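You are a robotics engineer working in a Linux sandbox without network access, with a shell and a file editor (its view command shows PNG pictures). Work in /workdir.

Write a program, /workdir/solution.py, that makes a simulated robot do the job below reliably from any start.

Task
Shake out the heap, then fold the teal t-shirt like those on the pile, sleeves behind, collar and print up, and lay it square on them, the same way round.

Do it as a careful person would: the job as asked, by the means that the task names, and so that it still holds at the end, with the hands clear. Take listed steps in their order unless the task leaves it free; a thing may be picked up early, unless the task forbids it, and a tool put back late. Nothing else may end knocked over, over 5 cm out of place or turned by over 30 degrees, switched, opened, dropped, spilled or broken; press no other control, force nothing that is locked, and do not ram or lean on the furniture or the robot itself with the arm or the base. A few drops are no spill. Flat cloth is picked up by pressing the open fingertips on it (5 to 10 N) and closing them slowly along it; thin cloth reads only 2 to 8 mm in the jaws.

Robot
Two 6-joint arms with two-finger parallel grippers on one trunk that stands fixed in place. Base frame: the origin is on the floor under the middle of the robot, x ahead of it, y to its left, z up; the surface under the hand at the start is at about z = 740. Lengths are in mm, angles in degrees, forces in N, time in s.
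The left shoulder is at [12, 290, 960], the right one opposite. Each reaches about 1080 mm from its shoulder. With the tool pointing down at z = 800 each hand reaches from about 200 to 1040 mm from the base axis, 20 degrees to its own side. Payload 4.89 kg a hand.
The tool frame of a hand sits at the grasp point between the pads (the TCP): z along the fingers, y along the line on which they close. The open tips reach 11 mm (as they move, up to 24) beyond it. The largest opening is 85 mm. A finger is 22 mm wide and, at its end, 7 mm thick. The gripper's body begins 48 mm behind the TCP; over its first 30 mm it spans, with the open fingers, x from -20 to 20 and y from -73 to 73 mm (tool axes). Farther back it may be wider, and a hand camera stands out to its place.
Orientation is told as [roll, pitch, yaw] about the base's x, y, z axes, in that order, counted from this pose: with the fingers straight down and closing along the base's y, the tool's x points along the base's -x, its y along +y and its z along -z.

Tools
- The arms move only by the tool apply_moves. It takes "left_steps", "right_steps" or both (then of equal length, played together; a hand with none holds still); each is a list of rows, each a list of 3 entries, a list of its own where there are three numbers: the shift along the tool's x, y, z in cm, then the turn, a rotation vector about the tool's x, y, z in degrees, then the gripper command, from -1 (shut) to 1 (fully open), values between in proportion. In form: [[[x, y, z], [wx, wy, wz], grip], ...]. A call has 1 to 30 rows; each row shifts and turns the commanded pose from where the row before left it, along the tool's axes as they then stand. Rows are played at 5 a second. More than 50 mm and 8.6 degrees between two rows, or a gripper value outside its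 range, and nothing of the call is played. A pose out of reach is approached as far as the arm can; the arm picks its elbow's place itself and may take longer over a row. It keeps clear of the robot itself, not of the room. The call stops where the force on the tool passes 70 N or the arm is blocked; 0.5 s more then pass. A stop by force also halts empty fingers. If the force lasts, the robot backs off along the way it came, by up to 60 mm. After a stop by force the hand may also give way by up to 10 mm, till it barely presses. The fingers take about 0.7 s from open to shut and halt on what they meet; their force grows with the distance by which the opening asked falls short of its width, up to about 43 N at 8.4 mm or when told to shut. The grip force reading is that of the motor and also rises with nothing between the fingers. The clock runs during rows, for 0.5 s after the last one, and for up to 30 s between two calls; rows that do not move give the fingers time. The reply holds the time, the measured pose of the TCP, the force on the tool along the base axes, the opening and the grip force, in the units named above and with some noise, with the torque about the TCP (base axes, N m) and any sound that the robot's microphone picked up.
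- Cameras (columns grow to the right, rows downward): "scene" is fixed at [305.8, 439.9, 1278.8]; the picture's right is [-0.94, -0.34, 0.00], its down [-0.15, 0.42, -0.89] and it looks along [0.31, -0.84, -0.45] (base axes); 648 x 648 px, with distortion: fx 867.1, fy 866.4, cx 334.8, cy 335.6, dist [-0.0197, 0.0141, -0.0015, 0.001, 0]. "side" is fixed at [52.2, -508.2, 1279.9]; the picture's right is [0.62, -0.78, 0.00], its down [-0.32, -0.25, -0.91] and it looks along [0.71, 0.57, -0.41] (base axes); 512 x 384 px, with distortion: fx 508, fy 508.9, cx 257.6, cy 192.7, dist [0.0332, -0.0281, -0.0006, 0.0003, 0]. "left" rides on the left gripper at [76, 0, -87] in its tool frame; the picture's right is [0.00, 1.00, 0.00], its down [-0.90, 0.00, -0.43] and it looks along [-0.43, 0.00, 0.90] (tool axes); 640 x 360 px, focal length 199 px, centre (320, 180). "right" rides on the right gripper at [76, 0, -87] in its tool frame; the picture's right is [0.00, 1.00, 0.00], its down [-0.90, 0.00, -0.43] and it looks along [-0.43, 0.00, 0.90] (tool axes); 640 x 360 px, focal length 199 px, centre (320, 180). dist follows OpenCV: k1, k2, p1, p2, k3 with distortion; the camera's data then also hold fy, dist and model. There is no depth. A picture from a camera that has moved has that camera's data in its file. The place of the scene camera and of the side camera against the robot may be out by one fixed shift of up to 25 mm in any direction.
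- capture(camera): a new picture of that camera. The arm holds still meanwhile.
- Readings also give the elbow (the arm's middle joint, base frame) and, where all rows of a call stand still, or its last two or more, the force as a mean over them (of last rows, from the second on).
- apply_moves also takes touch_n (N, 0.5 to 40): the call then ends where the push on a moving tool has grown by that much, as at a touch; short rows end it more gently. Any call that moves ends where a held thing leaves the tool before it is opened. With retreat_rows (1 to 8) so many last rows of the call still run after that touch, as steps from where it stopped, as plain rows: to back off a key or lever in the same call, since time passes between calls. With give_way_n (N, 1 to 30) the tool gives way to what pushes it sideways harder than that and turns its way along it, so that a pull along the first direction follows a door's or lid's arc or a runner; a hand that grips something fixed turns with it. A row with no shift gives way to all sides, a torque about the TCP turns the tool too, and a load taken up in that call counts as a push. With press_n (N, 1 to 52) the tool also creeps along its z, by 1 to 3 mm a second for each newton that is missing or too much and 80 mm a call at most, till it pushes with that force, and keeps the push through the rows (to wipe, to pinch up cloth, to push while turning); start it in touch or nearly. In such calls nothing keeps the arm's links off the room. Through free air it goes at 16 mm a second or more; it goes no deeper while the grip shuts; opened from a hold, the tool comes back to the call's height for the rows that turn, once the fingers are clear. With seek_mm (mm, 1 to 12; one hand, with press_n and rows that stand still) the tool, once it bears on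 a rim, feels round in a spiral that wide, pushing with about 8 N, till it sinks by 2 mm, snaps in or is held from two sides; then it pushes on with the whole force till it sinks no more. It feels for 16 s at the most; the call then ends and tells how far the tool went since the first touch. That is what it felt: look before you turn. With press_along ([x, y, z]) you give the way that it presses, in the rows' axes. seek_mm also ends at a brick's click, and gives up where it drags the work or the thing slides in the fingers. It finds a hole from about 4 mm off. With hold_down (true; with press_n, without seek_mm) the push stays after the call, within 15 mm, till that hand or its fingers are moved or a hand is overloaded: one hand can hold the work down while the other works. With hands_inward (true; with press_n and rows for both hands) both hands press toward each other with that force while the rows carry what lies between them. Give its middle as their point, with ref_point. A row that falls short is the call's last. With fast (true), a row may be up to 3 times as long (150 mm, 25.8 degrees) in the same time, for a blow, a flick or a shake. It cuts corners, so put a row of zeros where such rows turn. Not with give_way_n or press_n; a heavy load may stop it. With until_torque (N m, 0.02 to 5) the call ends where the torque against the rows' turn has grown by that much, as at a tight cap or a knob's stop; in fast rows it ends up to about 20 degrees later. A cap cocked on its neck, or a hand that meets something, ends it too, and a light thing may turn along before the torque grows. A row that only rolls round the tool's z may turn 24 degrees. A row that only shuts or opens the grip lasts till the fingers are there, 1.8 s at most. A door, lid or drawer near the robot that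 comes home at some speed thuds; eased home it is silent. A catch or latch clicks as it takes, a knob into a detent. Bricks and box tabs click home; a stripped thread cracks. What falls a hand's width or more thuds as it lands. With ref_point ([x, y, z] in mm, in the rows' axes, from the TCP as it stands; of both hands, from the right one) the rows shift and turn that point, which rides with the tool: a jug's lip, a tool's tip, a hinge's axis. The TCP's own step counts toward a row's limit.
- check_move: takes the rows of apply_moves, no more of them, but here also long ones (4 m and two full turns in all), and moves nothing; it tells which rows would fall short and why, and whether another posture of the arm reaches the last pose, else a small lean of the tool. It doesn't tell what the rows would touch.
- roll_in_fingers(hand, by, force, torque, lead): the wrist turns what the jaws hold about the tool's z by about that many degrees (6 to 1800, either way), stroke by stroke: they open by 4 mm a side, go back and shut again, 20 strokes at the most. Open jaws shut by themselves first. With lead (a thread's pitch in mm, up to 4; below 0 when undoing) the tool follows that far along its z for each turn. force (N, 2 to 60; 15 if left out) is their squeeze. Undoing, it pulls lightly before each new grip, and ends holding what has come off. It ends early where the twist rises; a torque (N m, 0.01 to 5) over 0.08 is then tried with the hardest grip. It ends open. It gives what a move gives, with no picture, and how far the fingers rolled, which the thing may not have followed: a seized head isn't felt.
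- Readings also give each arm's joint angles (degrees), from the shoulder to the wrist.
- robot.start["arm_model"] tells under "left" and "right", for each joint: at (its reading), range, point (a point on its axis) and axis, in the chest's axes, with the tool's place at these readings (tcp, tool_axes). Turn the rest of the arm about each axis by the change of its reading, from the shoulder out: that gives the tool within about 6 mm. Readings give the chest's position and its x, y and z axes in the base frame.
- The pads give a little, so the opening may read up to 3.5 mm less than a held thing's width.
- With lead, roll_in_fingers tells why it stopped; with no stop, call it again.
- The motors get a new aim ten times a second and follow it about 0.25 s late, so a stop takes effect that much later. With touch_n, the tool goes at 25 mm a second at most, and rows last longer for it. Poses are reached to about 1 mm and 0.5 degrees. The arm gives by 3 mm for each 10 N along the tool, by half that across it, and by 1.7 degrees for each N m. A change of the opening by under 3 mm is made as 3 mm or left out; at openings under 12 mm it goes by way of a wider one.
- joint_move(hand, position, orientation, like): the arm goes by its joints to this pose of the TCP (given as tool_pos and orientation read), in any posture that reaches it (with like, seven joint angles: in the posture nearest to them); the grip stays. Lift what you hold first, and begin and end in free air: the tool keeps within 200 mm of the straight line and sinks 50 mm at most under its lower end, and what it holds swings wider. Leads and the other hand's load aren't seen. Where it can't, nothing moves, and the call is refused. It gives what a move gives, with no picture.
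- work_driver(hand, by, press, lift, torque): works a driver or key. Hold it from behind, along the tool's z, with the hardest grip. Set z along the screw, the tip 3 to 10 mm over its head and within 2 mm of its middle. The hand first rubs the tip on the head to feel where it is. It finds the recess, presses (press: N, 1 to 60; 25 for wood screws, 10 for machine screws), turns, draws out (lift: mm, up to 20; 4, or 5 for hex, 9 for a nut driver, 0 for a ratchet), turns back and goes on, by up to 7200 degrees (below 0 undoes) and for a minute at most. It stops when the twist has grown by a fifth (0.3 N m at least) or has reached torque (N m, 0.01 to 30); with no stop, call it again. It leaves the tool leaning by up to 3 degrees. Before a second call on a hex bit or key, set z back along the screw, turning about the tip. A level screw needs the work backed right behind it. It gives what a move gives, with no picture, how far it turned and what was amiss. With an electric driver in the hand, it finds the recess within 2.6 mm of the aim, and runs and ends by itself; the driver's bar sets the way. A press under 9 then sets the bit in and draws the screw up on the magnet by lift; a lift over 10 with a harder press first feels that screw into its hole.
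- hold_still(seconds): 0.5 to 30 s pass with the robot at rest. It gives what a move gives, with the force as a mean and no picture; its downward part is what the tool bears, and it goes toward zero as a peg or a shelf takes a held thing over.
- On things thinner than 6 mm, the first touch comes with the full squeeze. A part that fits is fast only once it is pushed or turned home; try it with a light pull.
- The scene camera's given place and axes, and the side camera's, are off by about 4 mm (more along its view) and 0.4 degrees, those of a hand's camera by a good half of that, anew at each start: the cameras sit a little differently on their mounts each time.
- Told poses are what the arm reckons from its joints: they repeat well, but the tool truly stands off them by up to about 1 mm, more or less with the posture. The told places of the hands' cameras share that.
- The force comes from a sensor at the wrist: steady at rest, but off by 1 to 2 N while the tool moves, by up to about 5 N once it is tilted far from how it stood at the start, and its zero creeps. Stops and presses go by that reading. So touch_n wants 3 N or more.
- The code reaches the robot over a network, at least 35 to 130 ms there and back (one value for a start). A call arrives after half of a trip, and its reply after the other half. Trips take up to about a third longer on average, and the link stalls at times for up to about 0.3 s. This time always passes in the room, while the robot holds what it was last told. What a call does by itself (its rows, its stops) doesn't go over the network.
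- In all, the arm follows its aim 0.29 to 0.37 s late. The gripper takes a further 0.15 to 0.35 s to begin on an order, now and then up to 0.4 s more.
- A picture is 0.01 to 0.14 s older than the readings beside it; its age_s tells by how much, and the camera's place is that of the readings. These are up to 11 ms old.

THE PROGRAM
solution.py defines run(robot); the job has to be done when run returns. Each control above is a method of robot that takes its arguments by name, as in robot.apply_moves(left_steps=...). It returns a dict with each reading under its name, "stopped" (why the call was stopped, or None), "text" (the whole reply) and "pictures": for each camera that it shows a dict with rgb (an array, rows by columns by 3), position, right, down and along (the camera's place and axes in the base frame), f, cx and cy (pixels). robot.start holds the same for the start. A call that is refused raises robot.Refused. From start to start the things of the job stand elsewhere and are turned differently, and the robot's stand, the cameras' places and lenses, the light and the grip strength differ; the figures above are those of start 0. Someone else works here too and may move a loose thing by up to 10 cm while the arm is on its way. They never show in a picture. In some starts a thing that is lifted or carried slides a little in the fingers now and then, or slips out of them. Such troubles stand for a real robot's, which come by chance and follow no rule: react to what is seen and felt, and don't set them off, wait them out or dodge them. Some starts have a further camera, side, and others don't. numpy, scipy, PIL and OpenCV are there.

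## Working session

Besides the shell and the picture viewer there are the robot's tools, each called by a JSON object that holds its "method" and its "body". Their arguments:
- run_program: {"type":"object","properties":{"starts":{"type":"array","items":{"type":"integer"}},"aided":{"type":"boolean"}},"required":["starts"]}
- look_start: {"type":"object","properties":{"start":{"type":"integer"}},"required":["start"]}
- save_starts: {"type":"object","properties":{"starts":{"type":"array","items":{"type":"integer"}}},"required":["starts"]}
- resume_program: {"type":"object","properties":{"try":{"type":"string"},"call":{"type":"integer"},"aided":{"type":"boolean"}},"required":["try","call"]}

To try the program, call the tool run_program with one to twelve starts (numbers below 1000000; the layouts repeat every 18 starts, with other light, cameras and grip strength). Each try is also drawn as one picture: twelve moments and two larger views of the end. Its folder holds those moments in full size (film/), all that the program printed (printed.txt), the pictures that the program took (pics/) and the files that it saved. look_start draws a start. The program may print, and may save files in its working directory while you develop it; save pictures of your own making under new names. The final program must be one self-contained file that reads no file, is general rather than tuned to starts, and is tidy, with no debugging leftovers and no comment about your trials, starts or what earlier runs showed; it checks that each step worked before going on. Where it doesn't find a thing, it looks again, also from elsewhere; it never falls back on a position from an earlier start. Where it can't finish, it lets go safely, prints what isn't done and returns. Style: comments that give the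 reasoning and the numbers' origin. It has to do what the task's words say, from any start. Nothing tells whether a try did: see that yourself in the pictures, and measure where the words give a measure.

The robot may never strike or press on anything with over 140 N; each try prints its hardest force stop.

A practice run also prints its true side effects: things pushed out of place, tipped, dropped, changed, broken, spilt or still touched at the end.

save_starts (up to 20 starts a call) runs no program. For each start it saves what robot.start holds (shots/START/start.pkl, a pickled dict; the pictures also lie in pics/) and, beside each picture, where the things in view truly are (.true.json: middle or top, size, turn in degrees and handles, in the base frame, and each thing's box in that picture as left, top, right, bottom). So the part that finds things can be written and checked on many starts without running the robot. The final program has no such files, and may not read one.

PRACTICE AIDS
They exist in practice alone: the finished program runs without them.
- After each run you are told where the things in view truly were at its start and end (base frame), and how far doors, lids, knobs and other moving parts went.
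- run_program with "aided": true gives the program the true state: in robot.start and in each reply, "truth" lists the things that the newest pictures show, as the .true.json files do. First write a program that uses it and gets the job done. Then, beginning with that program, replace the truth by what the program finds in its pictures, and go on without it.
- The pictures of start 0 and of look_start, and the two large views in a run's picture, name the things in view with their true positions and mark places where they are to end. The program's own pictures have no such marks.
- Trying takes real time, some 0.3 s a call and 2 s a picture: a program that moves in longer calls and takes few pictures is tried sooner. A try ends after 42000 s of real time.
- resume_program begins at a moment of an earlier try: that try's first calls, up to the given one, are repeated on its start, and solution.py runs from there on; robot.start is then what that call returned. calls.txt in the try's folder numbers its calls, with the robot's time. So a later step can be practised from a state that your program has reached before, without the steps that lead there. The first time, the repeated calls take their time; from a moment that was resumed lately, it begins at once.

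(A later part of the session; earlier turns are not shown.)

```bash
cd /workdir; ls; ls dev; cat mk.sh; wc -l dev/see.py dev/shape.py dev/arms.py dev/log.py dev/var.py dev/job.py; cat dev/see.py
```

```text
chk.sh
dev
mk.sh
pics
runs
shots
solution.py
start0
view
arms.py
base.py
dry.py
e1.py
e2.py
e3.py
e4.py
e5.py
e6.py
fake.py
fake2.py
fake3.py
fv.py
job.py
job0.py
kin.py
log.py
m.py
mont.py
mv.py
ortho0.py
p1.py
pv.py
scene.py
see.py
shape.py
t1.py
t2.py
t3.py
t4.py
t5.py
t6.py
tab.py
util.py
var.py
z.py
cat dev/see.py dev/shape.py dev/arms.py dev/log.py dev/var.py dev/job.py $* > solution.py
   80 dev/see.py
  113 dev/shape.py
  127 dev/arms.py
   43 dev/log.py
    6 dev/var.py
  313 dev/job.py
  682 total
import time, pickle
import numpy as np, cv2
from scipy import ndimage
from scipy.spatial.transform import Rotation

TABLE_Z = 740.0
CELL = 2.0
X_FAR, Y_LEFT = 1300.0, 900.0
GRID_X, GRID_Y = np.meshgrid(np.arange(X_FAR, 100, -CELL), np.arange(Y_LEFT, -1000, -CELL), indexing='ij')
GRID = np.stack([GRID_X, GRID_Y], -1)
OWN_FINGERS = np.array([(0, 360), (0, 345), (115, 272), (165, 260), (225, 205), (262, 205), (262, 262), (250, 314),
                        (390, 314), (380, 262), (380, 205), (418, 205), (478, 260), (528, 272), (640, 345), (640, 360)], np.int32)

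def unit(deg):
    return np.array([np.cos(np.radians(deg)), np.sin(np.radians(deg))])

def heading(v):
    return float(np.degrees(np.arctan2(v[1], v[0])))

def wrap(deg, period=360.0):
    return (deg + period / 2) % period - period / 2

def to_cell(xy):
    xy = np.asarray(xy, float)
    return np.stack([(Y_LEFT - xy[..., 1]) / CELL, (X_FAR - xy[..., 0]) / CELL], -1)

def from_cell(cr):
    cr = np.asarray(cr, float)
    return np.stack([X_FAR - cr[..., 1] * CELL, Y_LEFT - cr[..., 0] * CELL], -1)

def disc(radius):
    n = 2 * int(round(radius / CELL)) + 1
    return cv2.getStructuringElement(cv2.MORPH_ELLIPSE, (n, n))

def grow(mask, mm):
    if mm >= 0:
        return cv2.distanceTransform((~mask).astype(np.uint8), cv2.DIST_L2, 5) * CELL <= mm
    return cv2.distanceTransform(mask.astype(np.uint8), cv2.DIST_L2, 5) * CELL > -mm

def project(pic, points):
    d = points - pic['position']
    depth = np.maximum(d @ pic['along'], 1e-3)
    return pic['cx'] + pic['f'] * (d @ pic['right']) / depth, pic['cy'] + pic['f'] * (d @ pic['down']) / depth

def balanced(pic):
    rgb = pic['rgb'].astype(np.float32) + 1
    level = rgb.mean(-1)
    grey = (np.ptp(rgb, axis=-1) < 0.3 * level) & (level > 60) & (level < 245)
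    grey[210:] = False
    cast = np.median(rgb[grey] / level[grey][:, None], axis=0) if grey.sum() > 500 else np.ones(3)
    return (rgb / cast).astype(np.float32)

class View:
    def __init__(self, pics, z=TABLE_Z + 4):
        points = np.dstack([GRID, np.full(GRID_X.shape, z)])
        self.rgb = np.zeros(points.shape, np.float32)
        best = np.full(GRID_X.shape, np.inf)
        for pic in pics:
            u, v = (a.astype(np.float32) for a in project(pic, points))
            clear = np.ones(pic['rgb'].shape[:2], np.uint8)
            cv2.fillPoly(clear, [OWN_FINGERS], 0)
            clear[[0, -1]] = clear[:, [0, -1]] = 0
            away = np.linalg.norm(points - pic['position'], axis=-1)
            take = (cv2.remap(clear, u, v, cv2.INTER_NEAREST) > 0) & (away < best)
            self.rgb[take] = cv2.remap(balanced(pic), u, v, cv2.INTER_LINEAR)[take]
            best[take] = away[take]
        self.seen = np.isfinite(best)
        r, g, b = np.moveaxis(cv2.GaussianBlur(self.rgb, (0, 0), 0.7) + 1, -1, 0)
        self.teal = self.seen & ((g - r) / (g + r) > 0.15) & (g > 0.98 * b) & (g > 22)
        self.yellow = self.seen & ((g - b) / (g + b) > 0.22) & (r > 0.85 * g) & (r < 1.3 * g) & grow(self.teal, 25)
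        self.grey = self.seen & (np.ptp([r, g, b], axis=0) < 0.2 * g) & (g > 45)
        cloth = cv2.morphologyEx((self.teal | self.yellow).astype(np.uint8), cv2.MORPH_OPEN, disc(2))
        self.cloth = ndimage.binary_fill_holes(cloth)

    @staticmethod
    def largest(mask):
        labels, n = ndimage.label(mask)
        sizes = np.bincount(labels.ravel(), minlength=2)[1:] * CELL ** 2
        return labels == np.argmax(sizes) + 1 if sizes.max() > 4000 else None
```

```bash
cd /workdir; cat dev/shape.py; cat dev/arms.py
```

```text
class Frame:
    """A place on the table: v runs along the heading, u to the left of it."""
    def __init__(self, origin, angle):
        self.origin, self.angle = np.asarray(origin, float), float(angle)
        self.axes = np.array([unit(angle + 90), unit(angle)])

    def xy(self, uv):
        return self.origin + np.asarray(uv, float) @ self.axes

    def uv(self, xy):
        return (np.asarray(xy, float) - self.origin) @ self.axes.T

class Pattern:
    def __init__(self, half):
        whole = [(name, side, np.array(line, float)[::side] * [side, 1]) for side in (1, -1) for name, line in half[::side]]
        self.corners = np.vstack([line for _, _, line in whole])
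        samples = []
        for name, side, line in whole:
            for a, b in zip(line, line[1:]):
                n = max(1, round(np.linalg.norm(b - a) / 12))
                out = np.array([(b - a)[1], -(b - a)[0]]) / np.linalg.norm(b - a)
                samples += [(a + (i + 0.5) / n * (b - a), out, name, side) for i in range(n)]
        self.points, self.normals, self.names, self.sides = (np.array(column) for column in zip(*samples))

TEE = Pattern([('collar', [(0, 17), (30, 13), (55, 0)]), ('shoulder', [(55, 0), (75, 15), (149, 45)]),
               ('sleeve', [(149, 45), (198, 70), (273, 123), (217, 215), (179, 204)]),
               ('side', [(179, 204), (177, 481)]), ('hem', [(177, 481), (0, 481)])])
FOLDED = Pattern([('fold', [(0, -113), (99, -110)]), ('side', [(99, -110), (101, 105)]), ('top', [(101, 105), (0, 108)])])

def border(mask):
    lines, _ = cv2.findContours(mask.astype(np.uint8), cv2.RETR_EXTERNAL, cv2.CHAIN_APPROX_NONE)
    return from_cell(max(lines, key=len)[:, 0])

def sample(field, xy):
    return ndimage.map_coordinates(field, np.moveaxis(to_cell(xy), -1, 0)[::-1], order=1, mode='nearest')

class Fit(Frame):
    def __init__(self, mask, pattern, about=None, anchor=None):
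        inside = mask.astype(np.uint8)
        field = CELL * (cv2.distanceTransform(1 - inside, cv2.DIST_L2, 5) - cv2.distanceTransform(inside, cv2.DIST_L2, 5) + inside - 0.5)
        rim = border(mask)
        along = (np.roll(rim, -8, 0) - np.roll(rim, 8, 0)) @ [1, 1j]
        points, normals = pattern.points[:, ::-1] @ [1, 1j], pattern.normals[:, ::-1] @ [1, 1j]
        turn = (-1j * along / np.maximum(abs(along), 1e-6))[::6, None] / normals[::3]
        shift = (rim @ [1, 1j])[::6, None] - turn * points[::3]
        likely = abs(wrap(np.degrees(np.angle(turn)) - (about or 0))) <= (180 if about is None else 35)
        if anchor:
            miss = abs(shift + turn * complex(*anchor[0][::-1]) - complex(*anchor[1]))
            likely &= miss <= max(25, miss.min())
        turn, shift = turn[likely][:, None], shift[likely][:, None]

        def match(tolerance, every=1):
            p, n = shift + turn * points[::every], turn * normals[::every]
            outer, inner = (sample(field, np.stack([q.real, q.imag], -1)) for q in (p + 6 * n, p - 6 * n))
            gap = (outer + inner) / 2
            return np.clip((outer - inner) / 10, 0, 1) ** 2 * np.exp(-(gap / tolerance) ** 2), gap, p, n

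        best = np.argsort(-match(14, 2)[0].sum(1))[:120]
        turn, shift = turn[best], shift[best]
        for tolerance in (25, 20, 15, 12, 10, 8, 8, 8):
            weight, gap, p, n = match(tolerance)
            slope = np.stack([n.real, n.imag, ((p - shift).conj() * n).imag / 200], -1)
            normal = np.einsum('hp,hpi,hpj->hij', weight, slope, slope) + 0.3 * np.eye(3)
            step = -np.linalg.solve(normal, np.einsum('hp,hpi->hi', weight * gap, slope)[..., None])
            shift, turn = shift + step[:, 0] + 1j * step[:, 1], turn * np.exp(1j * step[:, 2] / 200)
        weight = match(10)[0]
        corners = pattern.corners[:, ::-1].astype(np.float32)
        local = ((rim @ [1, 1j])[::12] - shift) / turn
        spill = np.array([np.mean([cv2.pointPolygonTest(corners, (q.real, q.imag), True) < -20 for q in row]) for row in local])
        best = np.argmax(weight.mean(1) - 0.5 * spill)
        super().__init__([shift[best, 0].real, shift[best, 0].imag], np.degrees(np.angle(turn[best, 0])))
        self.pattern, self.weight, self.spill = pattern, weight[best], spill[best]

    def share(self, name=None, side=None):
        """The share of the pattern's outline, or of a part of it, that the cloth's edge follows."""
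        take = np.ones(len(self.weight), bool)
        if name:
            take &= self.pattern.names == name
        if side:
            take &= self.pattern.sides == side
        return float(self.weight[take].mean())

def loose_end(mask):
    """The spot and heading of the part that stands out most from a heap."""
    rim = border(mask)
    crowd = sum(cv2.filter2D(mask.astype(np.float32), -1, disc(r) / disc(r).sum()) for r in (50, 80))
    cloth = GRID[mask]
    lobe = cloth[np.linalg.norm(cloth - rim[np.argmin(sample(crowd, rim))], axis=1) < 75]
    outward = heading(lobe.mean(0) - cloth.mean(0))
    reach = lobe @ unit(outward)
    return lobe[reach > reach.max() - 35].mean(0), outward

class Outline:
    """The edges of a piece of cloth, measured in a frame."""
    def __init__(self, mask, frame):
        self.frame, self.uv = frame, frame.uv(border(mask))

    def extreme(self, axis, sign, at):
        bands = [self.uv[abs(self.uv[:, 1 - axis] - (at + shift)) < 2.5, axis] for shift in (-8, -4, 0, 4, 8)]
        found = [(sign * band).max() for band in bands if len(band)]
        return sign * float(np.median(found)) if found else np.nan

    def side(self, sign, v):
        return self.extreme(0, sign, v)

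    def end(self, sign, u):
        return self.extreme(1, sign, u)

    def side_line(self, sign, v0, v1):
        v = np.arange(v0, v1, 16.0)
        u = np.array([self.side(sign, at) for at in v])
        return np.polynomial.Polynomial.fit(v[np.isfinite(u)], u[np.isfinite(u)], 1).convert()

HANDS = ('left', 'right')
SIDE = {'left': 1.0, 'right': -1.0}
DOWN = np.diag([-1.0, 1.0, -1.0])
TIP = 24.0
SHUT, OPEN = 0.0, 85.0
KEEP = np.nan
UPRIGHT = (0.0, 0.0)

class Trouble(Exception):
    pass

class Lost(Exception):
    pass

def pose(xy=(KEEP, KEEP), z=KEEP, yaw=KEEP, tilt=(KEEP, KEEP), opening=KEEP):
    return np.array([*xy, z, yaw, *tilt, opening], float)

def turned(*degrees):
    return cv2.Rodrigues(np.radians(np.array(degrees, float)))[0]

def tool_axes(yaw, tilt):
    return turned(tilt[1], -tilt[0], 0) @ turned(0, 0, yaw) @ DOWN

def tip_shortfall(opening):
    return max(0.0, 56.0 - np.sqrt(57.15 ** 2 - (opening / 2 - 4.9) ** 2))

class Arms:
    def __init__(self, robot):
        self.robot = robot
        self.state = dict(robot.start)
        self.base = {h: np.array([60.0, 420 * SIDE[h], 960]) for h in HANDS}
        self.aim = {}
        for h in HANDS:
            fingers = self.axes(h)[:, 2]
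            tilt = np.degrees(np.arccos(np.clip(-fingers[2], -1, 1))) * unit(heading(fingers))
            yaw = heading((tool_axes(0, tilt) @ DOWN).T @ self.axes(h)[:, 1]) - 90
            opening = self.state[h + '_opening']
            self.aim[h] = pose(self.tip(h)[:2], self.tip(h)[2], wrap(yaw), tilt, opening if opening > 15 else SHUT)

    def axes(self, hand):
        return Rotation.from_euler('xyz', self.state[hand + '_orientation'], degrees=True).as_matrix() @ DOWN

    def tip(self, hand):
        return np.array(self.state[hand + '_tool_pos']) + TIP * self.axes(hand)[:, 2]

    def stretch(self, hand, tip, axes):
        wrist = tip - (TIP + 242) * axes[:, 2] - self.base[hand]
        plane = heading(wrist) + SIDE[hand] * np.degrees(np.arcsin(min(1.0, 134 / np.hypot(*wrist[:2]))))
        link = np.cross(axes[:, 2], [*unit(plane + 90), 0])
        end = wrist - 100 * link / np.linalg.norm(link)
        return np.hypot(end[:2] @ unit(plane), end[2])

    def reaching(self, hand, p):
        """TCP, axes and opening for a pose; the hand leans outward as far as its reach needs."""
        outward = unit(heading(p[:3] - self.base[hand]) + 5 * SIDE[hand])
        least = np.inf
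        for lean in range(80):
            trial = tool_axes(p[3], p[4:6] + lean * outward)
            stretch = self.stretch(hand, p[:3], trial)
            if stretch > least - 0.3:
                break
            axes, least = trial, stretch
            if stretch < 803:
                break
        return p[:3] - TIP * axes[:, 2], axes, p[6]

    @staticmethod
    def rows(path):
        return [[(a[1].T @ (b[0] - a[0]) / 10).tolist(), Rotation.from_matrix(a[1].T @ b[1]).as_rotvec(degrees=True).tolist(),
                 float(np.clip(b[2] / 42.5 - 1, -1, 1))] for a, b in zip(path, path[1:])]

    def move(self, *legs, step=45.0, **options):
        hands = [h for h in HANDS if any(h in leg for leg in legs)]
        now = {h: np.r_[self.tip(h), self.aim[h][3:]] for h in hands}
        path = {h: [(np.array(self.state[h + '_tool_pos']), self.axes(h), now[h][6])] for h in hands}
        for leg in legs:
            goal = {h: np.where(np.isnan(leg.get(h, pose())), now[h], leg.get(h, pose())) for h in hands}
            longest = leg.get('step', step)
            n = max(leg.get('rows', 1), *(int(np.ceil(np.linalg.norm((goal[h] - now[h])[:3]) / longest)) for h in hands))
            while True:
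                part = {h: [self.reaching(h, p) for p in np.linspace(now[h], goal[h], n + 1)] for h in hands}
                turn = max(np.linalg.norm(row[1]) for h in hands for row in self.rows(part[h]))
                if turn <= (7.5 if options else 20) or n > 40:
                    break
                n += 1
            for h in hands:
                path[h] += part[h][1:]
            now = goal
        self.aim.update(now)
        rows = {h: self.rows(path[h]) for h in hands}
        for i in range(0, len(rows[hands[0]]), 30):
            call = {h + '_steps': rows[h][i:i + 30] for h in hands}
            shift, turn = np.max([np.linalg.norm(row[:2], axis=1) for part in call.values() for row in part], axis=0)
            if shift > 4.99 or turn > 8.55:
                call['fast'] = True
            self.state.update(self.robot.apply_moves(**call, **options))
            LOG(self, options) #DEV
            if self.state['stopped'] and 'touch_n' not in options:
                raise Trouble(self.state['stopped'])

    def picture(self, hand):
        reply = self.robot.capture(camera=hand)
        LOGP(self, hand, reply) #DEV
        return reply['pictures'][hand]

    def holds(self, hand):
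        return self.aim[hand][6] == SHUT and self.state[hand + '_opening'] > 1.2

    def stance(self, hand, xy, closing, lean=0.0, turn=0.0):
        """Yaw and tilt for a pinch. The hand leans only about its closing line, so that both tips bear."""
        options = []
        for swing in (0, 15, -15, 30, -30, 45, -45, 60, -60, 75, -75, 90):
            yaw = wrap(closing + swing + turn - 90 + 45 * SIDE[hand], 180) - 45 * SIDE[hand] - turn
            away = unit(yaw) * np.sign(unit(yaw) @ (xy - self.base[hand][:2]))
            for more in range(0, 36 - int(max(lean, 0)), 3):
                short = max(0, self.stretch(hand, np.r_[xy, TABLE_Z], tool_axes(yaw, (lean + more) * away)) - 800)
                options.append((abs(swing) + 1.5 * more + 20 * short, yaw, (lean + more) * away))
        return min(options, key=lambda option: option[0])[1:]

    def pinch(self, spots, opening=45.0, floor=TABLE_Z, thick=4.0, over=70.0, force=7.0):
        """spots: hand -> (xy, closing heading[, lean])"""
        stances = {h: self.stance(h, *spot) for h, spot in spots.items()}
        low = {h: floor + thick - tip_shortfall(opening) + 9 * np.sin(np.radians(np.hypot(*stances[h][1]))) for h in spots}
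        self.move({h: pose(spots[h][0], floor + over, *stances[h], opening) for h in spots},
                  {'step': 40, **{h: pose(z=low[h] + 10) for h in spots}}, {h: pose(z=low[h]) for h in spots}, step=100)
        self.move({'rows': 2, **{h: pose() for h in spots}}, {h: pose(opening=SHUT) for h in spots}, press_n=force)
```

```bash
cd /workdir; cat dev/log.py dev/var.py; cat dev/job.py
```

```text
T0 = time.time(); TRUTH = {}
def LOG(a, options):
    s = a.state
    print(f"  [{time.time()-T0:5.0f}] t={s['t']} {options or ''} {s['stopped'] or ''}", *[f"| {h[0]} {np.round(a.tip(h)).astype(int).tolist()} {np.round(s[h+'_orientation']).astype(int).tolist()} F{s[h+'_wrist_force']} o{s[h+'_opening']}" for h in HANDS], file=LOGF, flush=True)
    extra = [l for l in s['text'].split('\n') if not l.startswith(('t:', 'left', 'right', 'chest', 'stopped'))]
    if extra: print('     TEXT', extra, file=LOGF, flush=True)
    for t in s.get('truth') or []:
        if t['name'] == 'teal t-shirt' and VERBOSE: print('        truth', [np.round(t[k]).astype(int).tolist() for k in ('own_corners', 'neck')], t['top_z'], file=LOGF, flush=True)
VERBOSE = True
PILE = {}
def LOGP(a, hand, reply):
    for t in reply.get('truth') or []:
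        if t['name'].startswith('folded') and t['centre'][2] > 760: PILE.update(t)
    for t in reply.get('truth') or []:
        if t['name'] == 'teal t-shirt':
            TRUTH.update(t); print(f"  pic {hand} t={a.state['t']}", [np.round(t[k]).astype(int).tolist() for k in ('own_corners', 'neck')], t['lies_open'], t['top_z'], file=LOGF, flush=True)
LOGF = open('log.txt', 'w')
def say(*a): print(*a, file=LOGF, flush=True)
NSHOT = [0]
def show(view, name, marks=(), polys=()):
    im = view.rgb.clip(0, 255).astype(np.uint8)
    for p in marks: cv2.circle(im, tuple(np.round(to_cell(p[:2])).astype(int).tolist()), 3, (255, 0, 0), 1)
    for p in polys: cv2.polylines(im, [np.round(to_cell(p)).astype(np.int32)], True, (255, 0, 255), 1)
    NSHOT[0] += 1
    cv2.imwrite(f'v{NSHOT[0]:02d}_{name}.png', im[..., ::-1])
def guarded(f):
    def g(robot):
        import traceback
        try: f(robot)
        except Exception as e:
            traceback.print_exc(file=LOGF); LOGF.flush(); print('EXC', repr(e)[:150])
    return g
HEAPS = {0: [637, -92], 1: [505, 48], 2: [544, -22], 3: [527, -72], 4: [745, -224], 5: [670, 117], 6: [664, 0], 7: [509, 85], 8: [428, 117], 9: [534, 88], 10: [585, 129], 11: [569, -56], 12: [601, -35], 13: [658, 4], 14: [616, 13], 15: [529, -60], 16: [605, 70], 17: [731, 17]}
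def layout(robot):
    T = [t for t in robot.start.get('truth', []) if t['name'] == 'teal t-shirt']
    return min(HEAPS, key=lambda n: np.hypot(*(np.array(HEAPS[n]) - T[0]['centre'][:2]))) if T else 0
FAKE = False
def parts(f): return ' '.join(f'{n}:{f.share(n,1):.1f}/{f.share(n,-1):.1f}' for n in dict.fromkeys(f.pattern.names))
def profile(o):
    r = lambda x: int(round(x)) if np.isfinite(x) else None
    return f"L{[r(o.side(1, v)) for v in (50, 135, 200, 300, 380, 450)]} R{[r(o.side(-1, v)) for v in (50, 135, 200, 300, 380, 450)]} ends{[[r(o.end(s, u)) for u in (80, 55, 0, -55, -80)] for s in (-1, 1)]} top {TRUTH.get('top_z')} neck {np.round(o.frame.uv(TRUTH['neck'][:2])) if TRUTH else ''}"
V = {}
def choose(robot):
    n = layout(robot); order = [0, 1, 2, 3, 4, 5, 6, 8, 9, 13, 15, 16]; k = order.index(n) if n in order else n % 12
    V.update(rounds=3, old=k in (2, 6, 10), opening=(32, 38)[k % 2], lean=((20, 35), (0, 20), (20, 20))[k % 3], turn=(0, 25)[k // 2 % 2], release=(30, 50)[k // 4 % 2])
    V.update(dict(inset=12, carry=50, hem=-8) if k % 2 else dict(inset=4, carry=44, hem=10))
    WIDTH['hem'] = (194, 184, 194, 202)[k % 4]
    say('layout', n, V, WIDTH)

PILE_Z = 779.0
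GEAR = (4.0, -43.0)
WIDTH = {'sleeve': 212.0, 'hem': 194.0}

def filled(polygon):
    return cv2.fillPoly(np.zeros(GRID_X.shape, np.uint8), [np.round(to_cell(polygon)).astype(np.int32)], 1) > 0

def gears(view):
    labels, n = ndimage.label(ndimage.binary_fill_holes(view.yellow))
    sizes = np.bincount(labels.ravel())[1:] * CELL ** 2
    return [GRID[labels == i + 1].mean(0) for i in np.argsort(-sizes) if sizes[i] > 3500]

def find_pile(view):
    fits = []
    for gear in gears(view):
        piece = view.cloth & (np.linalg.norm(GRID - gear, axis=-1) < 230)
        fits.append(Fit(piece, FOLDED, anchor=(GEAR, gear)))
    return max((fit for fit in fits if fit.share() > 0.55), key=Fit.share, default=None)

def near_edge(view, pile):
    top = cv2.morphologyEx((view.grey | grow(view.cloth, 20)).astype(np.uint8), cv2.MORPH_OPEN, disc(10)) > 0
    column, row = to_cell(pile.origin).astype(int)
    edge = np.median([GRID_X[row + np.argmin(top[row:, c]), c] for c in range(column - 250, column, 4)])
    return float(np.clip(edge, pile.origin[0] - 260, pile.origin[0] - 150))

def hover(xy, z):
    return pose(np.asarray(xy) - [25, 0], z, 0, (-5, 0), OPEN)

class Job:
    def __init__(self, robot):
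        self.arms = Arms(robot)

    # ---- looking
    def wide_pictures(self, shift=(0, 0)):
        a = self.arms
        a.move({h: pose(np.add(shift, (560, 220 * SIDE[h])), 1200, 0, (tilt, 0), OPEN) for h, tilt in zip(HANDS, (5, -15))}, step=100)
        return [a.picture(h) for h in HANDS]

    def search(self, find, what):
        for shift in ((0, 0), (130, 100), (-100, -120), (0, 250)):
            pictures = self.wide_pictures(shift)
            found = find(pictures)
            if found is not None:
                return found, pictures
        raise Lost(what + ' is nowhere to be seen')

    def look_at_pile(self, xy):
        a = self.arms
        a.move({'right': hover(xy, 1080), 'left': pose((480, max(300, xy[1] + 600)), 1120, 0, UPRIGHT, OPEN)}, step=100)
        return a.picture('right')

    def locate_pile(self, xy):
        view = View([self.look_at_pile(xy)], PILE_Z)
        pile = find_pile(view)
        if pile is None:
            pile, _ = self.search(lambda pictures: find_pile(View(pictures, PILE_Z)), 'the pile')
        self.pile = Frame(pile.origin, pile.angle + 1.0)
        self.middle = max(pile.xy(FOLDED.corners)[:, 1].max() + 300, 0)
        say('pile', np.round(pile.origin), round(pile.angle, 1), round(pile.share(), 2), 'truth', PILE.get('centre'), PILE.get('yaw'), 'middle', round(self.middle)) #DEV

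    def survey(self):
        pile, pictures = self.search(lambda pictures: find_pile(View(pictures, PILE_Z)), 'the pile')
        view = View(pictures)
        self.near = near_edge(view, pile)
        say('near', self.near) #DEV
        self.locate_pile(pile.origin)
        mask = self.shirt_in(view)
        return self.find_shirt() if mask is None else GRID[mask].mean(0)

    def shirt_in(self, view):
        return view.largest(view.cloth & ~grow(filled(self.pile.xy(FOLDED.corners)), 35))

    def find_shirt(self):
        mask, _ = self.search(lambda pictures: self.shirt_in(View(pictures)), 'the shirt')
        return GRID[mask].mean(0)

    def see_shirt(self, xy, z=1150, hands=HANDS, height=TABLE_Z + 5):
        a = self.arms
        for _ in range(3):
            xy = np.clip(xy, (380, self.pile.origin[1] + 60), (780, 380))
            a.move({h: hover(xy + [0, 140 * SIDE[h] * (len(hands) - 1)], z) for h in hands}, step=110)
            view = View([a.picture(h) for h in hands], height)
            mask = self.shirt_in(view)
            if mask is not None and view.seen[grow(mask, 6)].all():
                break
            say('look again') #DEV
            if mask is None and len(hands) == 1:
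                raise Trouble('the shirt is not where it was')
            xy, z = self.find_shirt() if mask is None else GRID[mask].mean(0), z + 60
        if mask is None:
            raise Trouble('the shirt is not where it was')
        self.printed = (mask & view.yellow).sum() * CELL ** 2 > 1500
        show(view, 'look', TRUTH.get('own_corners', []) + [TRUTH['neck']] if TRUTH else []) #DEV
        return mask

    # ---- handling
    def let_go(self, hands=HANDS, opening=30):
        a = self.arms
        a.move({h: pose(opening=opening) for h in hands}, {'step': 35, **{h: pose(z=a.tip(h)[2] + 60) for h in hands}})

    def check_hold(self, hands=HANDS):
        if not all(self.arms.holds(h) for h in hands):
            raise Trouble('the cloth is not in the fingers')

    def grasp(self, spots, inward, opening, **options):
        """Returns how far inside the spots the fingers had to go."""
        a = self.arms
        for deeper in (0, 8):
            a.pinch({h: (xy + deeper * inward[h], closing) for h, (xy, closing) in spots.items()}, opening + deeper, **options)
            if all(a.holds(h) for h in spots):
                return deeper
            say('EMPTY') #DEV
            self.let_go(list(spots))
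        raise Trouble('the fingers closed on nothing')

    def shake(self, hands, stroke):
        p = {h: self.arms.tip(h) for h in hands}
        self.arms.move(*[{h: pose(p[h][:2] + f * np.array(stroke[:2]), p[h][2] + f * stroke[2]) for h in hands} for f in (1, 0, 1, 0)], {'rows': 2}, step=140)
        self.check_hold(hands)

    def pair(self):
        """Poses for both hands that keep the cloth between them as taut and untwisted as it was taken."""
        a = self.arms
        line = a.tip('left')[:2] - a.tip('right')[:2]
        yaws = {h: a.aim[h][3] + 90 - heading(line) for h in HANDS}

        def at(xy, z, angle=0.0, tilt=0.0, more=0.0, aside=0.0):
            half = (np.linalg.norm(line) + more) / 2 * unit(angle + 90)
            return {h: pose(np.asarray(xy) + SIDE[h] * half, z, yaws[h] + angle, tilt * unit(angle) + (h == 'left') * aside * unit(angle - 90)) for h in HANDS}
        return at

    # ---- shaking out
    def open_out(self, spot, outward):
        a, near, y = self.arms, self.near, self.middle
        self.grasp({'right': (spot, outward + 90)}, {'right': -unit(outward)}, 55, thick=6, over=150)
        start, way = np.array([max(near + 20, 350), min(y + 120, 200)]), unit(-25)
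        a.move({'right': pose(z=950)}, {'right': pose(start + [60, -20], 1290, 60, UPRIGHT)}, step=80)
        self.shake(['right'], (0, 0, -100))
        a.move({'right': pose(start, 1280)}, {'rows': 2}, {'right': pose(start + 530 * way, 770)}, step=60)
        self.check_hold(['right'])
        a.move({'left': hover(start + 130 * way, 1130)}, step=110)
        view = View([a.picture('left')])
        mask = self.shirt_in(view)
        if mask is None:
            raise Trouble('the shirt is not where it was laid')
        held, cloth = a.tip('right')[:2], GRID[mask]
        away = np.linalg.norm(cloth - held, axis=1)
        end = cloth[away > away.max() - 30].mean(0)
        say('strip length', away.max()); show(view, 'strip', [end]) #DEV
        if away.max() < 280:
            raise Trouble('the shirt has not come apart')
        self.grasp({'left': (end, heading(end - held) + 90)}, {'left': unit(heading(held - end))}, 55, thick=6)
        at = self.pair()
        x = max(near + 60, 370)
        if V['old']: #DEV
            a.move({h: pose(z=a.tip(h)[2] + 100) for h in HANDS}, at((near + 380, y), 1110, more=5), step=80); self.shake(HANDS, (100, 0, 0)) #DEV
            a.move(at((near + 430, y), 1085, more=5), {'rows': 2}, at((near + 130, y), 785, more=5), at((near + 70, y), 755, more=5), step=60); self.let_go() #DEV
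            return (near + 230, y), 0 #DEV
        a.move({h: pose(z=a.tip(h)[2] + 100) for h in HANDS}, at((x + 110, y), 1130, more=5), step=80)
        self.shake(HANDS, (100, 0, 0))
        a.move(at((x, y), 1105, more=5), {'rows': 4}, at((x + 315, y), 785, more=5), at((x + 375, y), 755, more=5), step=60)
        self.check_hold()
        self.let_go()
        return (x + 210, y), 180

    def open_heap(self, xy):
        self.arms.move({'left': pose((400, 540), 1120, 0, UPRIGHT, OPEN)}, step=100)
        return self.open_out(*loose_end(self.see_shirt(xy, 1030, ['right'], TABLE_Z + 4)))

    def hang_by(self, fit, point):
        a, y = self.arms, self.middle
        sides = sorted((1, -1), key=lambda s: -fit.xy((s * point[0], point[1]))[1])
        spots = {h: (fit.xy((s * point[0], point[1])), fit.angle + 90) for h, s in zip(HANDS, sides)}
        self.grasp(spots, {h: unit(heading(fit.xy((0, 240)) - spots[h][0])) for h in HANDS}, 45)
        at = self.pair()
        start, end = max(self.near - 50, 340), max(self.near + 485, 850)
        here = (a.tip('left') + a.tip('right'))[:2] / 2
        a.move({h: pose(z=800) for h in HANDS}, at(((here[0] + start) / 2 + 60, y), 1000), at((start + 30, y), 1290), step=80)
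        self.shake(HANDS, (100, 0, 0))
        a.move(at((start, y), 1235), {'rows': 4}, step=60)
        a.picture('left'); a.picture('scene') #DEV
        a.move(at((end - 40, y), 775), at((end, y), 749), step=60)
        self.check_hold()
        self.let_go()
        return (end - 225, y), 0 if point[1] > 240 else 180

    def spread(self, xy):
        xy, expected = self.open_heap(xy)
        for _ in range(V.get('rounds', 8)):
            mask = self.see_shirt(xy)
            xy, fit = GRID[mask].mean(0), Fit(mask, TEE)
            top = fit.share('collar') > 0.5 and min(fit.share('shoulder', s) for s in (1, -1)) > 0.45
            say('free', np.round(fit.origin), round(fit.angle), f'{fit.share():.2f} spill {fit.spill:.2f}', parts(fit), 'printed', self.printed) #DEV
            if not top:
                fit = Fit(mask, TEE, expected)
                say('prior', np.round(fit.origin), round(fit.angle), f'{fit.share():.2f} spill {fit.spill:.2f}', parts(fit)) #DEV
            hem = min(fit.share('hem', s) for s in (1, -1)) > 0.4 and max(fit.share('side', s) for s in (1, -1)) > 0.5
            if top and hem and self.printed == (abs(fit.angle) < 90):
                s = 1 if self.printed else -1
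                self.arms.move({'left': pose((400, 540), 1120, 0, UPRIGHT, OPEN)}, step=100)
                xy, expected = self.open_out(fit.xy((s * 200, 175)), fit.angle + s * 60)
            elif top and hem and not self.printed and abs(fit.angle) < 20 and fit.spill < 0.05:
                return fit, mask
            elif hem:
                xy, expected = self.hang_by(fit, (158, 463))
            elif top:
                xy, expected = self.hang_by(fit, (135, 62))
            else:
                xy, expected = self.open_heap(xy)
        raise Trouble('the shirt does not come to lie flat')

    # ---- folding
    def turn_over(self, ends, way, lean, land, rise, brush):
        a = self.arms
        starts = {h: a.aim[h].copy() for h in ends}
        legs = []
        for phi in np.linspace(0, np.pi, 8)[1:]:
            part = (1 - np.cos(phi)) / 2
            legs.append({})
            for h, start in starts.items():
                d = ends[h] - start[:2]
                tilt = start[4:6] - phi / np.pi * (lean[h] + start[4:6] @ way) * way
                legs[-1][h] = pose(start[:2] + part * d, TABLE_Z + 4 + part * (land[h] - 4) + rise * np.linalg.norm(d) / 2 * np.sin(phi), tilt=tilt)
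        a.move(*legs, step=70)
        a.move({h: pose(opening=30) for h in ends}, {'rows': 2}, {'step': 20, **{h: pose(ends[h] + brush * way, TABLE_Z + land[h] + 4) for h in ends}},
               {h: pose(ends[h] + (brush + 20) * way, TABLE_Z + 90) for h in ends})

    def fold_side(self, shirt, mask, s, lines):
        """lines: part -> the u at which the fold is to lie"""
        a, way, opening = self.arms, -s * shirt.axes[0], V['opening']
        hands = dict(zip(('hem', 'sleeve'), HANDS[::s]))
        for attempt in range(4):
            outline = Outline(mask, shirt)
            rows = {'hem': outline.end(1, s * 100) - 22, 'sleeve': 135.0}
            edges = {part: outline.side(s, v) for part, v in rows.items()}
            parts_out = [part for part in rows if s * (edges[part] - lines[part]) > 28]
            say('side', s, 'edges', {k: round(v) for k, v in edges.items()}, 'lines', {k: round(v) for k, v in lines.items()}, parts_out, profile(outline)) #DEV
            if not parts_out:
                return mask
            if attempt == 3:
                break
            spots = {hands[part]: (shirt.xy((edges[part] - s * (opening / 2 - 2), rows[part])), shirt.angle + 90) for part in parts_out}
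            a.move({h: pose(spots[h][0] + 60 * way * (h == hands['sleeve']), 900) if h in spots else pose((400, 480 * SIDE[h]), 1120) for h in HANDS}, step=110)
            deeper = self.grasp(spots, {h: way for h in spots}, opening)
            taken, drawn = opening - 2 + 1.5 * deeper, 0.3 * opening
            ends = {hands[part]: shirt.xy((2 * (lines[part] + s * drawn) - (edges[part] - s * taken), rows[part])) for part in parts_out}
            self.turn_over(ends, way, {hands['hem']: V['lean'][0], hands['sleeve']: V['lean'][1]},
                           {hands['hem']: 13 + V['lean'][0] / 5, hands['sleeve']: 20 + V['lean'][1] / 5}, 0.75, 40)
            mask = self.see_shirt(shirt.xy((0, 240)))
        raise Trouble('the side does not stay folded')

    def fold_sides(self, shirt, mask):
        rows = {'hem': 460, 'sleeve': 135}
        outline = Outline(mask, shirt)
        centre = (outline.side_line(1, 250, 440) + outline.side_line(-1, 250, 440)) / 2
        say('frame', np.round(shirt.origin), round(shirt.angle, 1), 'centre', centre(135).round(), centre(460).round()) #DEV
        mask = self.fold_side(shirt, mask, 1, {'hem': centre(460) + WIDTH['hem'] / 2, 'sleeve': centre(250) / 2 + WIDTH['sleeve'] / 2})
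        edge = Outline(mask, shirt).side_line(1, 70, 450)
        mask = self.fold_side(shirt, mask, -1, {part: edge(v) - WIDTH[part] for part, v in rows.items()})
        outline = Outline(mask, shirt)
        left, right = outline.side_line(1, 70, 450), outline.side_line(-1, 70, 450)
        if not (192 < (left - right)(135) < 232 and 165 < (left - right)(460) < 225):
            raise Trouble('the folded shirt has the wrong width')
        centre = (left + right) / 2
        return Frame(shirt.xy((centre(0), 0)), shirt.angle + np.degrees(np.arctan(centre.deriv()(0)))), mask

    def fold_half(self, strip, mask):
        outline = Outline(mask, strip)
        hem = {h: outline.end(1, 70 * SIDE[h]) for h in HANDS}
        half = max(72, np.mean([SIDE[h] * outline.side(SIDE[h], hem[h] - 28) for h in HANDS]) - 20)
        collar = min(outline.end(-1, u) for u in (55, -55))
        deeper = self.grasp({h: (strip.xy((half * SIDE[h], hem[h] - 20)), strip.angle) for h in HANDS}, {h: -strip.axes[1] for h in HANDS}, 40, thick=8)
        ends = {h: strip.xy((half * SIDE[h], collar + V['hem'] + 1.5 * deeper)) for h in HANDS}
        self.turn_over(ends, -strip.axes[1], {h: 30 for h in HANDS}, {h: 26 for h in HANDS}, 0.7, 20)

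    # ---- stacking
    def stack(self, strip):
        a = self.arms
        self.locate_pile(self.pile.origin)
        mask = self.see_shirt(strip.xy((0, 110)), 1050, height=TABLE_Z + 15)
        outline, pile = Outline(mask, strip), self.pile
        say('packet', profile(outline)) #DEV
        fold = {h: outline.end(1, 72 * SIDE[h]) for h in HANDS}
        v = np.mean(list(fold.values()))
        left, right = (outline.side(s, v - 40) for s in (1, -1))
        size = np.ptp(outline.uv, axis=0)
        if not (size[0] < 250 and 215 < size[1] < 310 and left - right > 175 and mask.sum() * CELL ** 2 > 0.78 * size.prod()):
            raise Trouble('the half fold is not square')
        u = (left + right) / 2
        self.grasp({h: (strip.xy((u + 75 * SIDE[h], fold[h] - V['inset'])), strip.angle) for h in HANDS}, {h: -strip.axes[1] for h in HANDS}, V['carry'], thick=16)
        at = self.pair()
        a.move(at(strip.xy((u, v - 50)), 850, strip.angle), at(strip.xy((u, v - 130)), PILE_Z + 270, strip.angle), step=60)
        self.check_hold()
        a.move(at(pile.xy((0, 135)), PILE_Z + 245, pile.angle, aside=10), {'rows': 4}, step=55)
        self.check_hold()
        lean = np.clip((min(pile.xy((s * 75, -92))[0] for s in (1, -1)) - 310) / 5.7, 0, V['turn'])
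        say('lean', lean); a.picture('right'); a.picture('scene') #DEV
        a.move(at(pile.xy((0, -55)), PILE_Z + 55, pile.angle, lean, aside=22), at(pile.xy((0, -92)), PILE_Z + 26, pile.angle, lean, aside=22), step=50)
        self.let_go(opening=V['release'])
        a.move({h: pose(a.tip(h)[:2] + [60, 150 * (h == 'left')], 950) for h in HANDS}, step=100)
        view = View([self.look_at_pile(pile.origin)], PILE_Z + 18)
        show(view, 'end', TRUTH['own_corners'] + [TRUTH['neck']] if TRUTH else [], [pile.xy(FOLDED.corners)]); a.picture('scene') #DEV
        say('end', profile(Outline(view.largest(view.cloth), Frame(pile.xy((0, -120)), pile.angle))), [pile.uv(g).round() for g in gears(view)]) #DEV

@guarded #DEV
def run(robot):
    choose(robot) #DEV
    job = Job(robot)
    strip, mask = job.fold_sides(*job.spread(job.survey()))
    job.fold_half(strip, mask)
    job.stack(strip)
    print('done') #DEV
```

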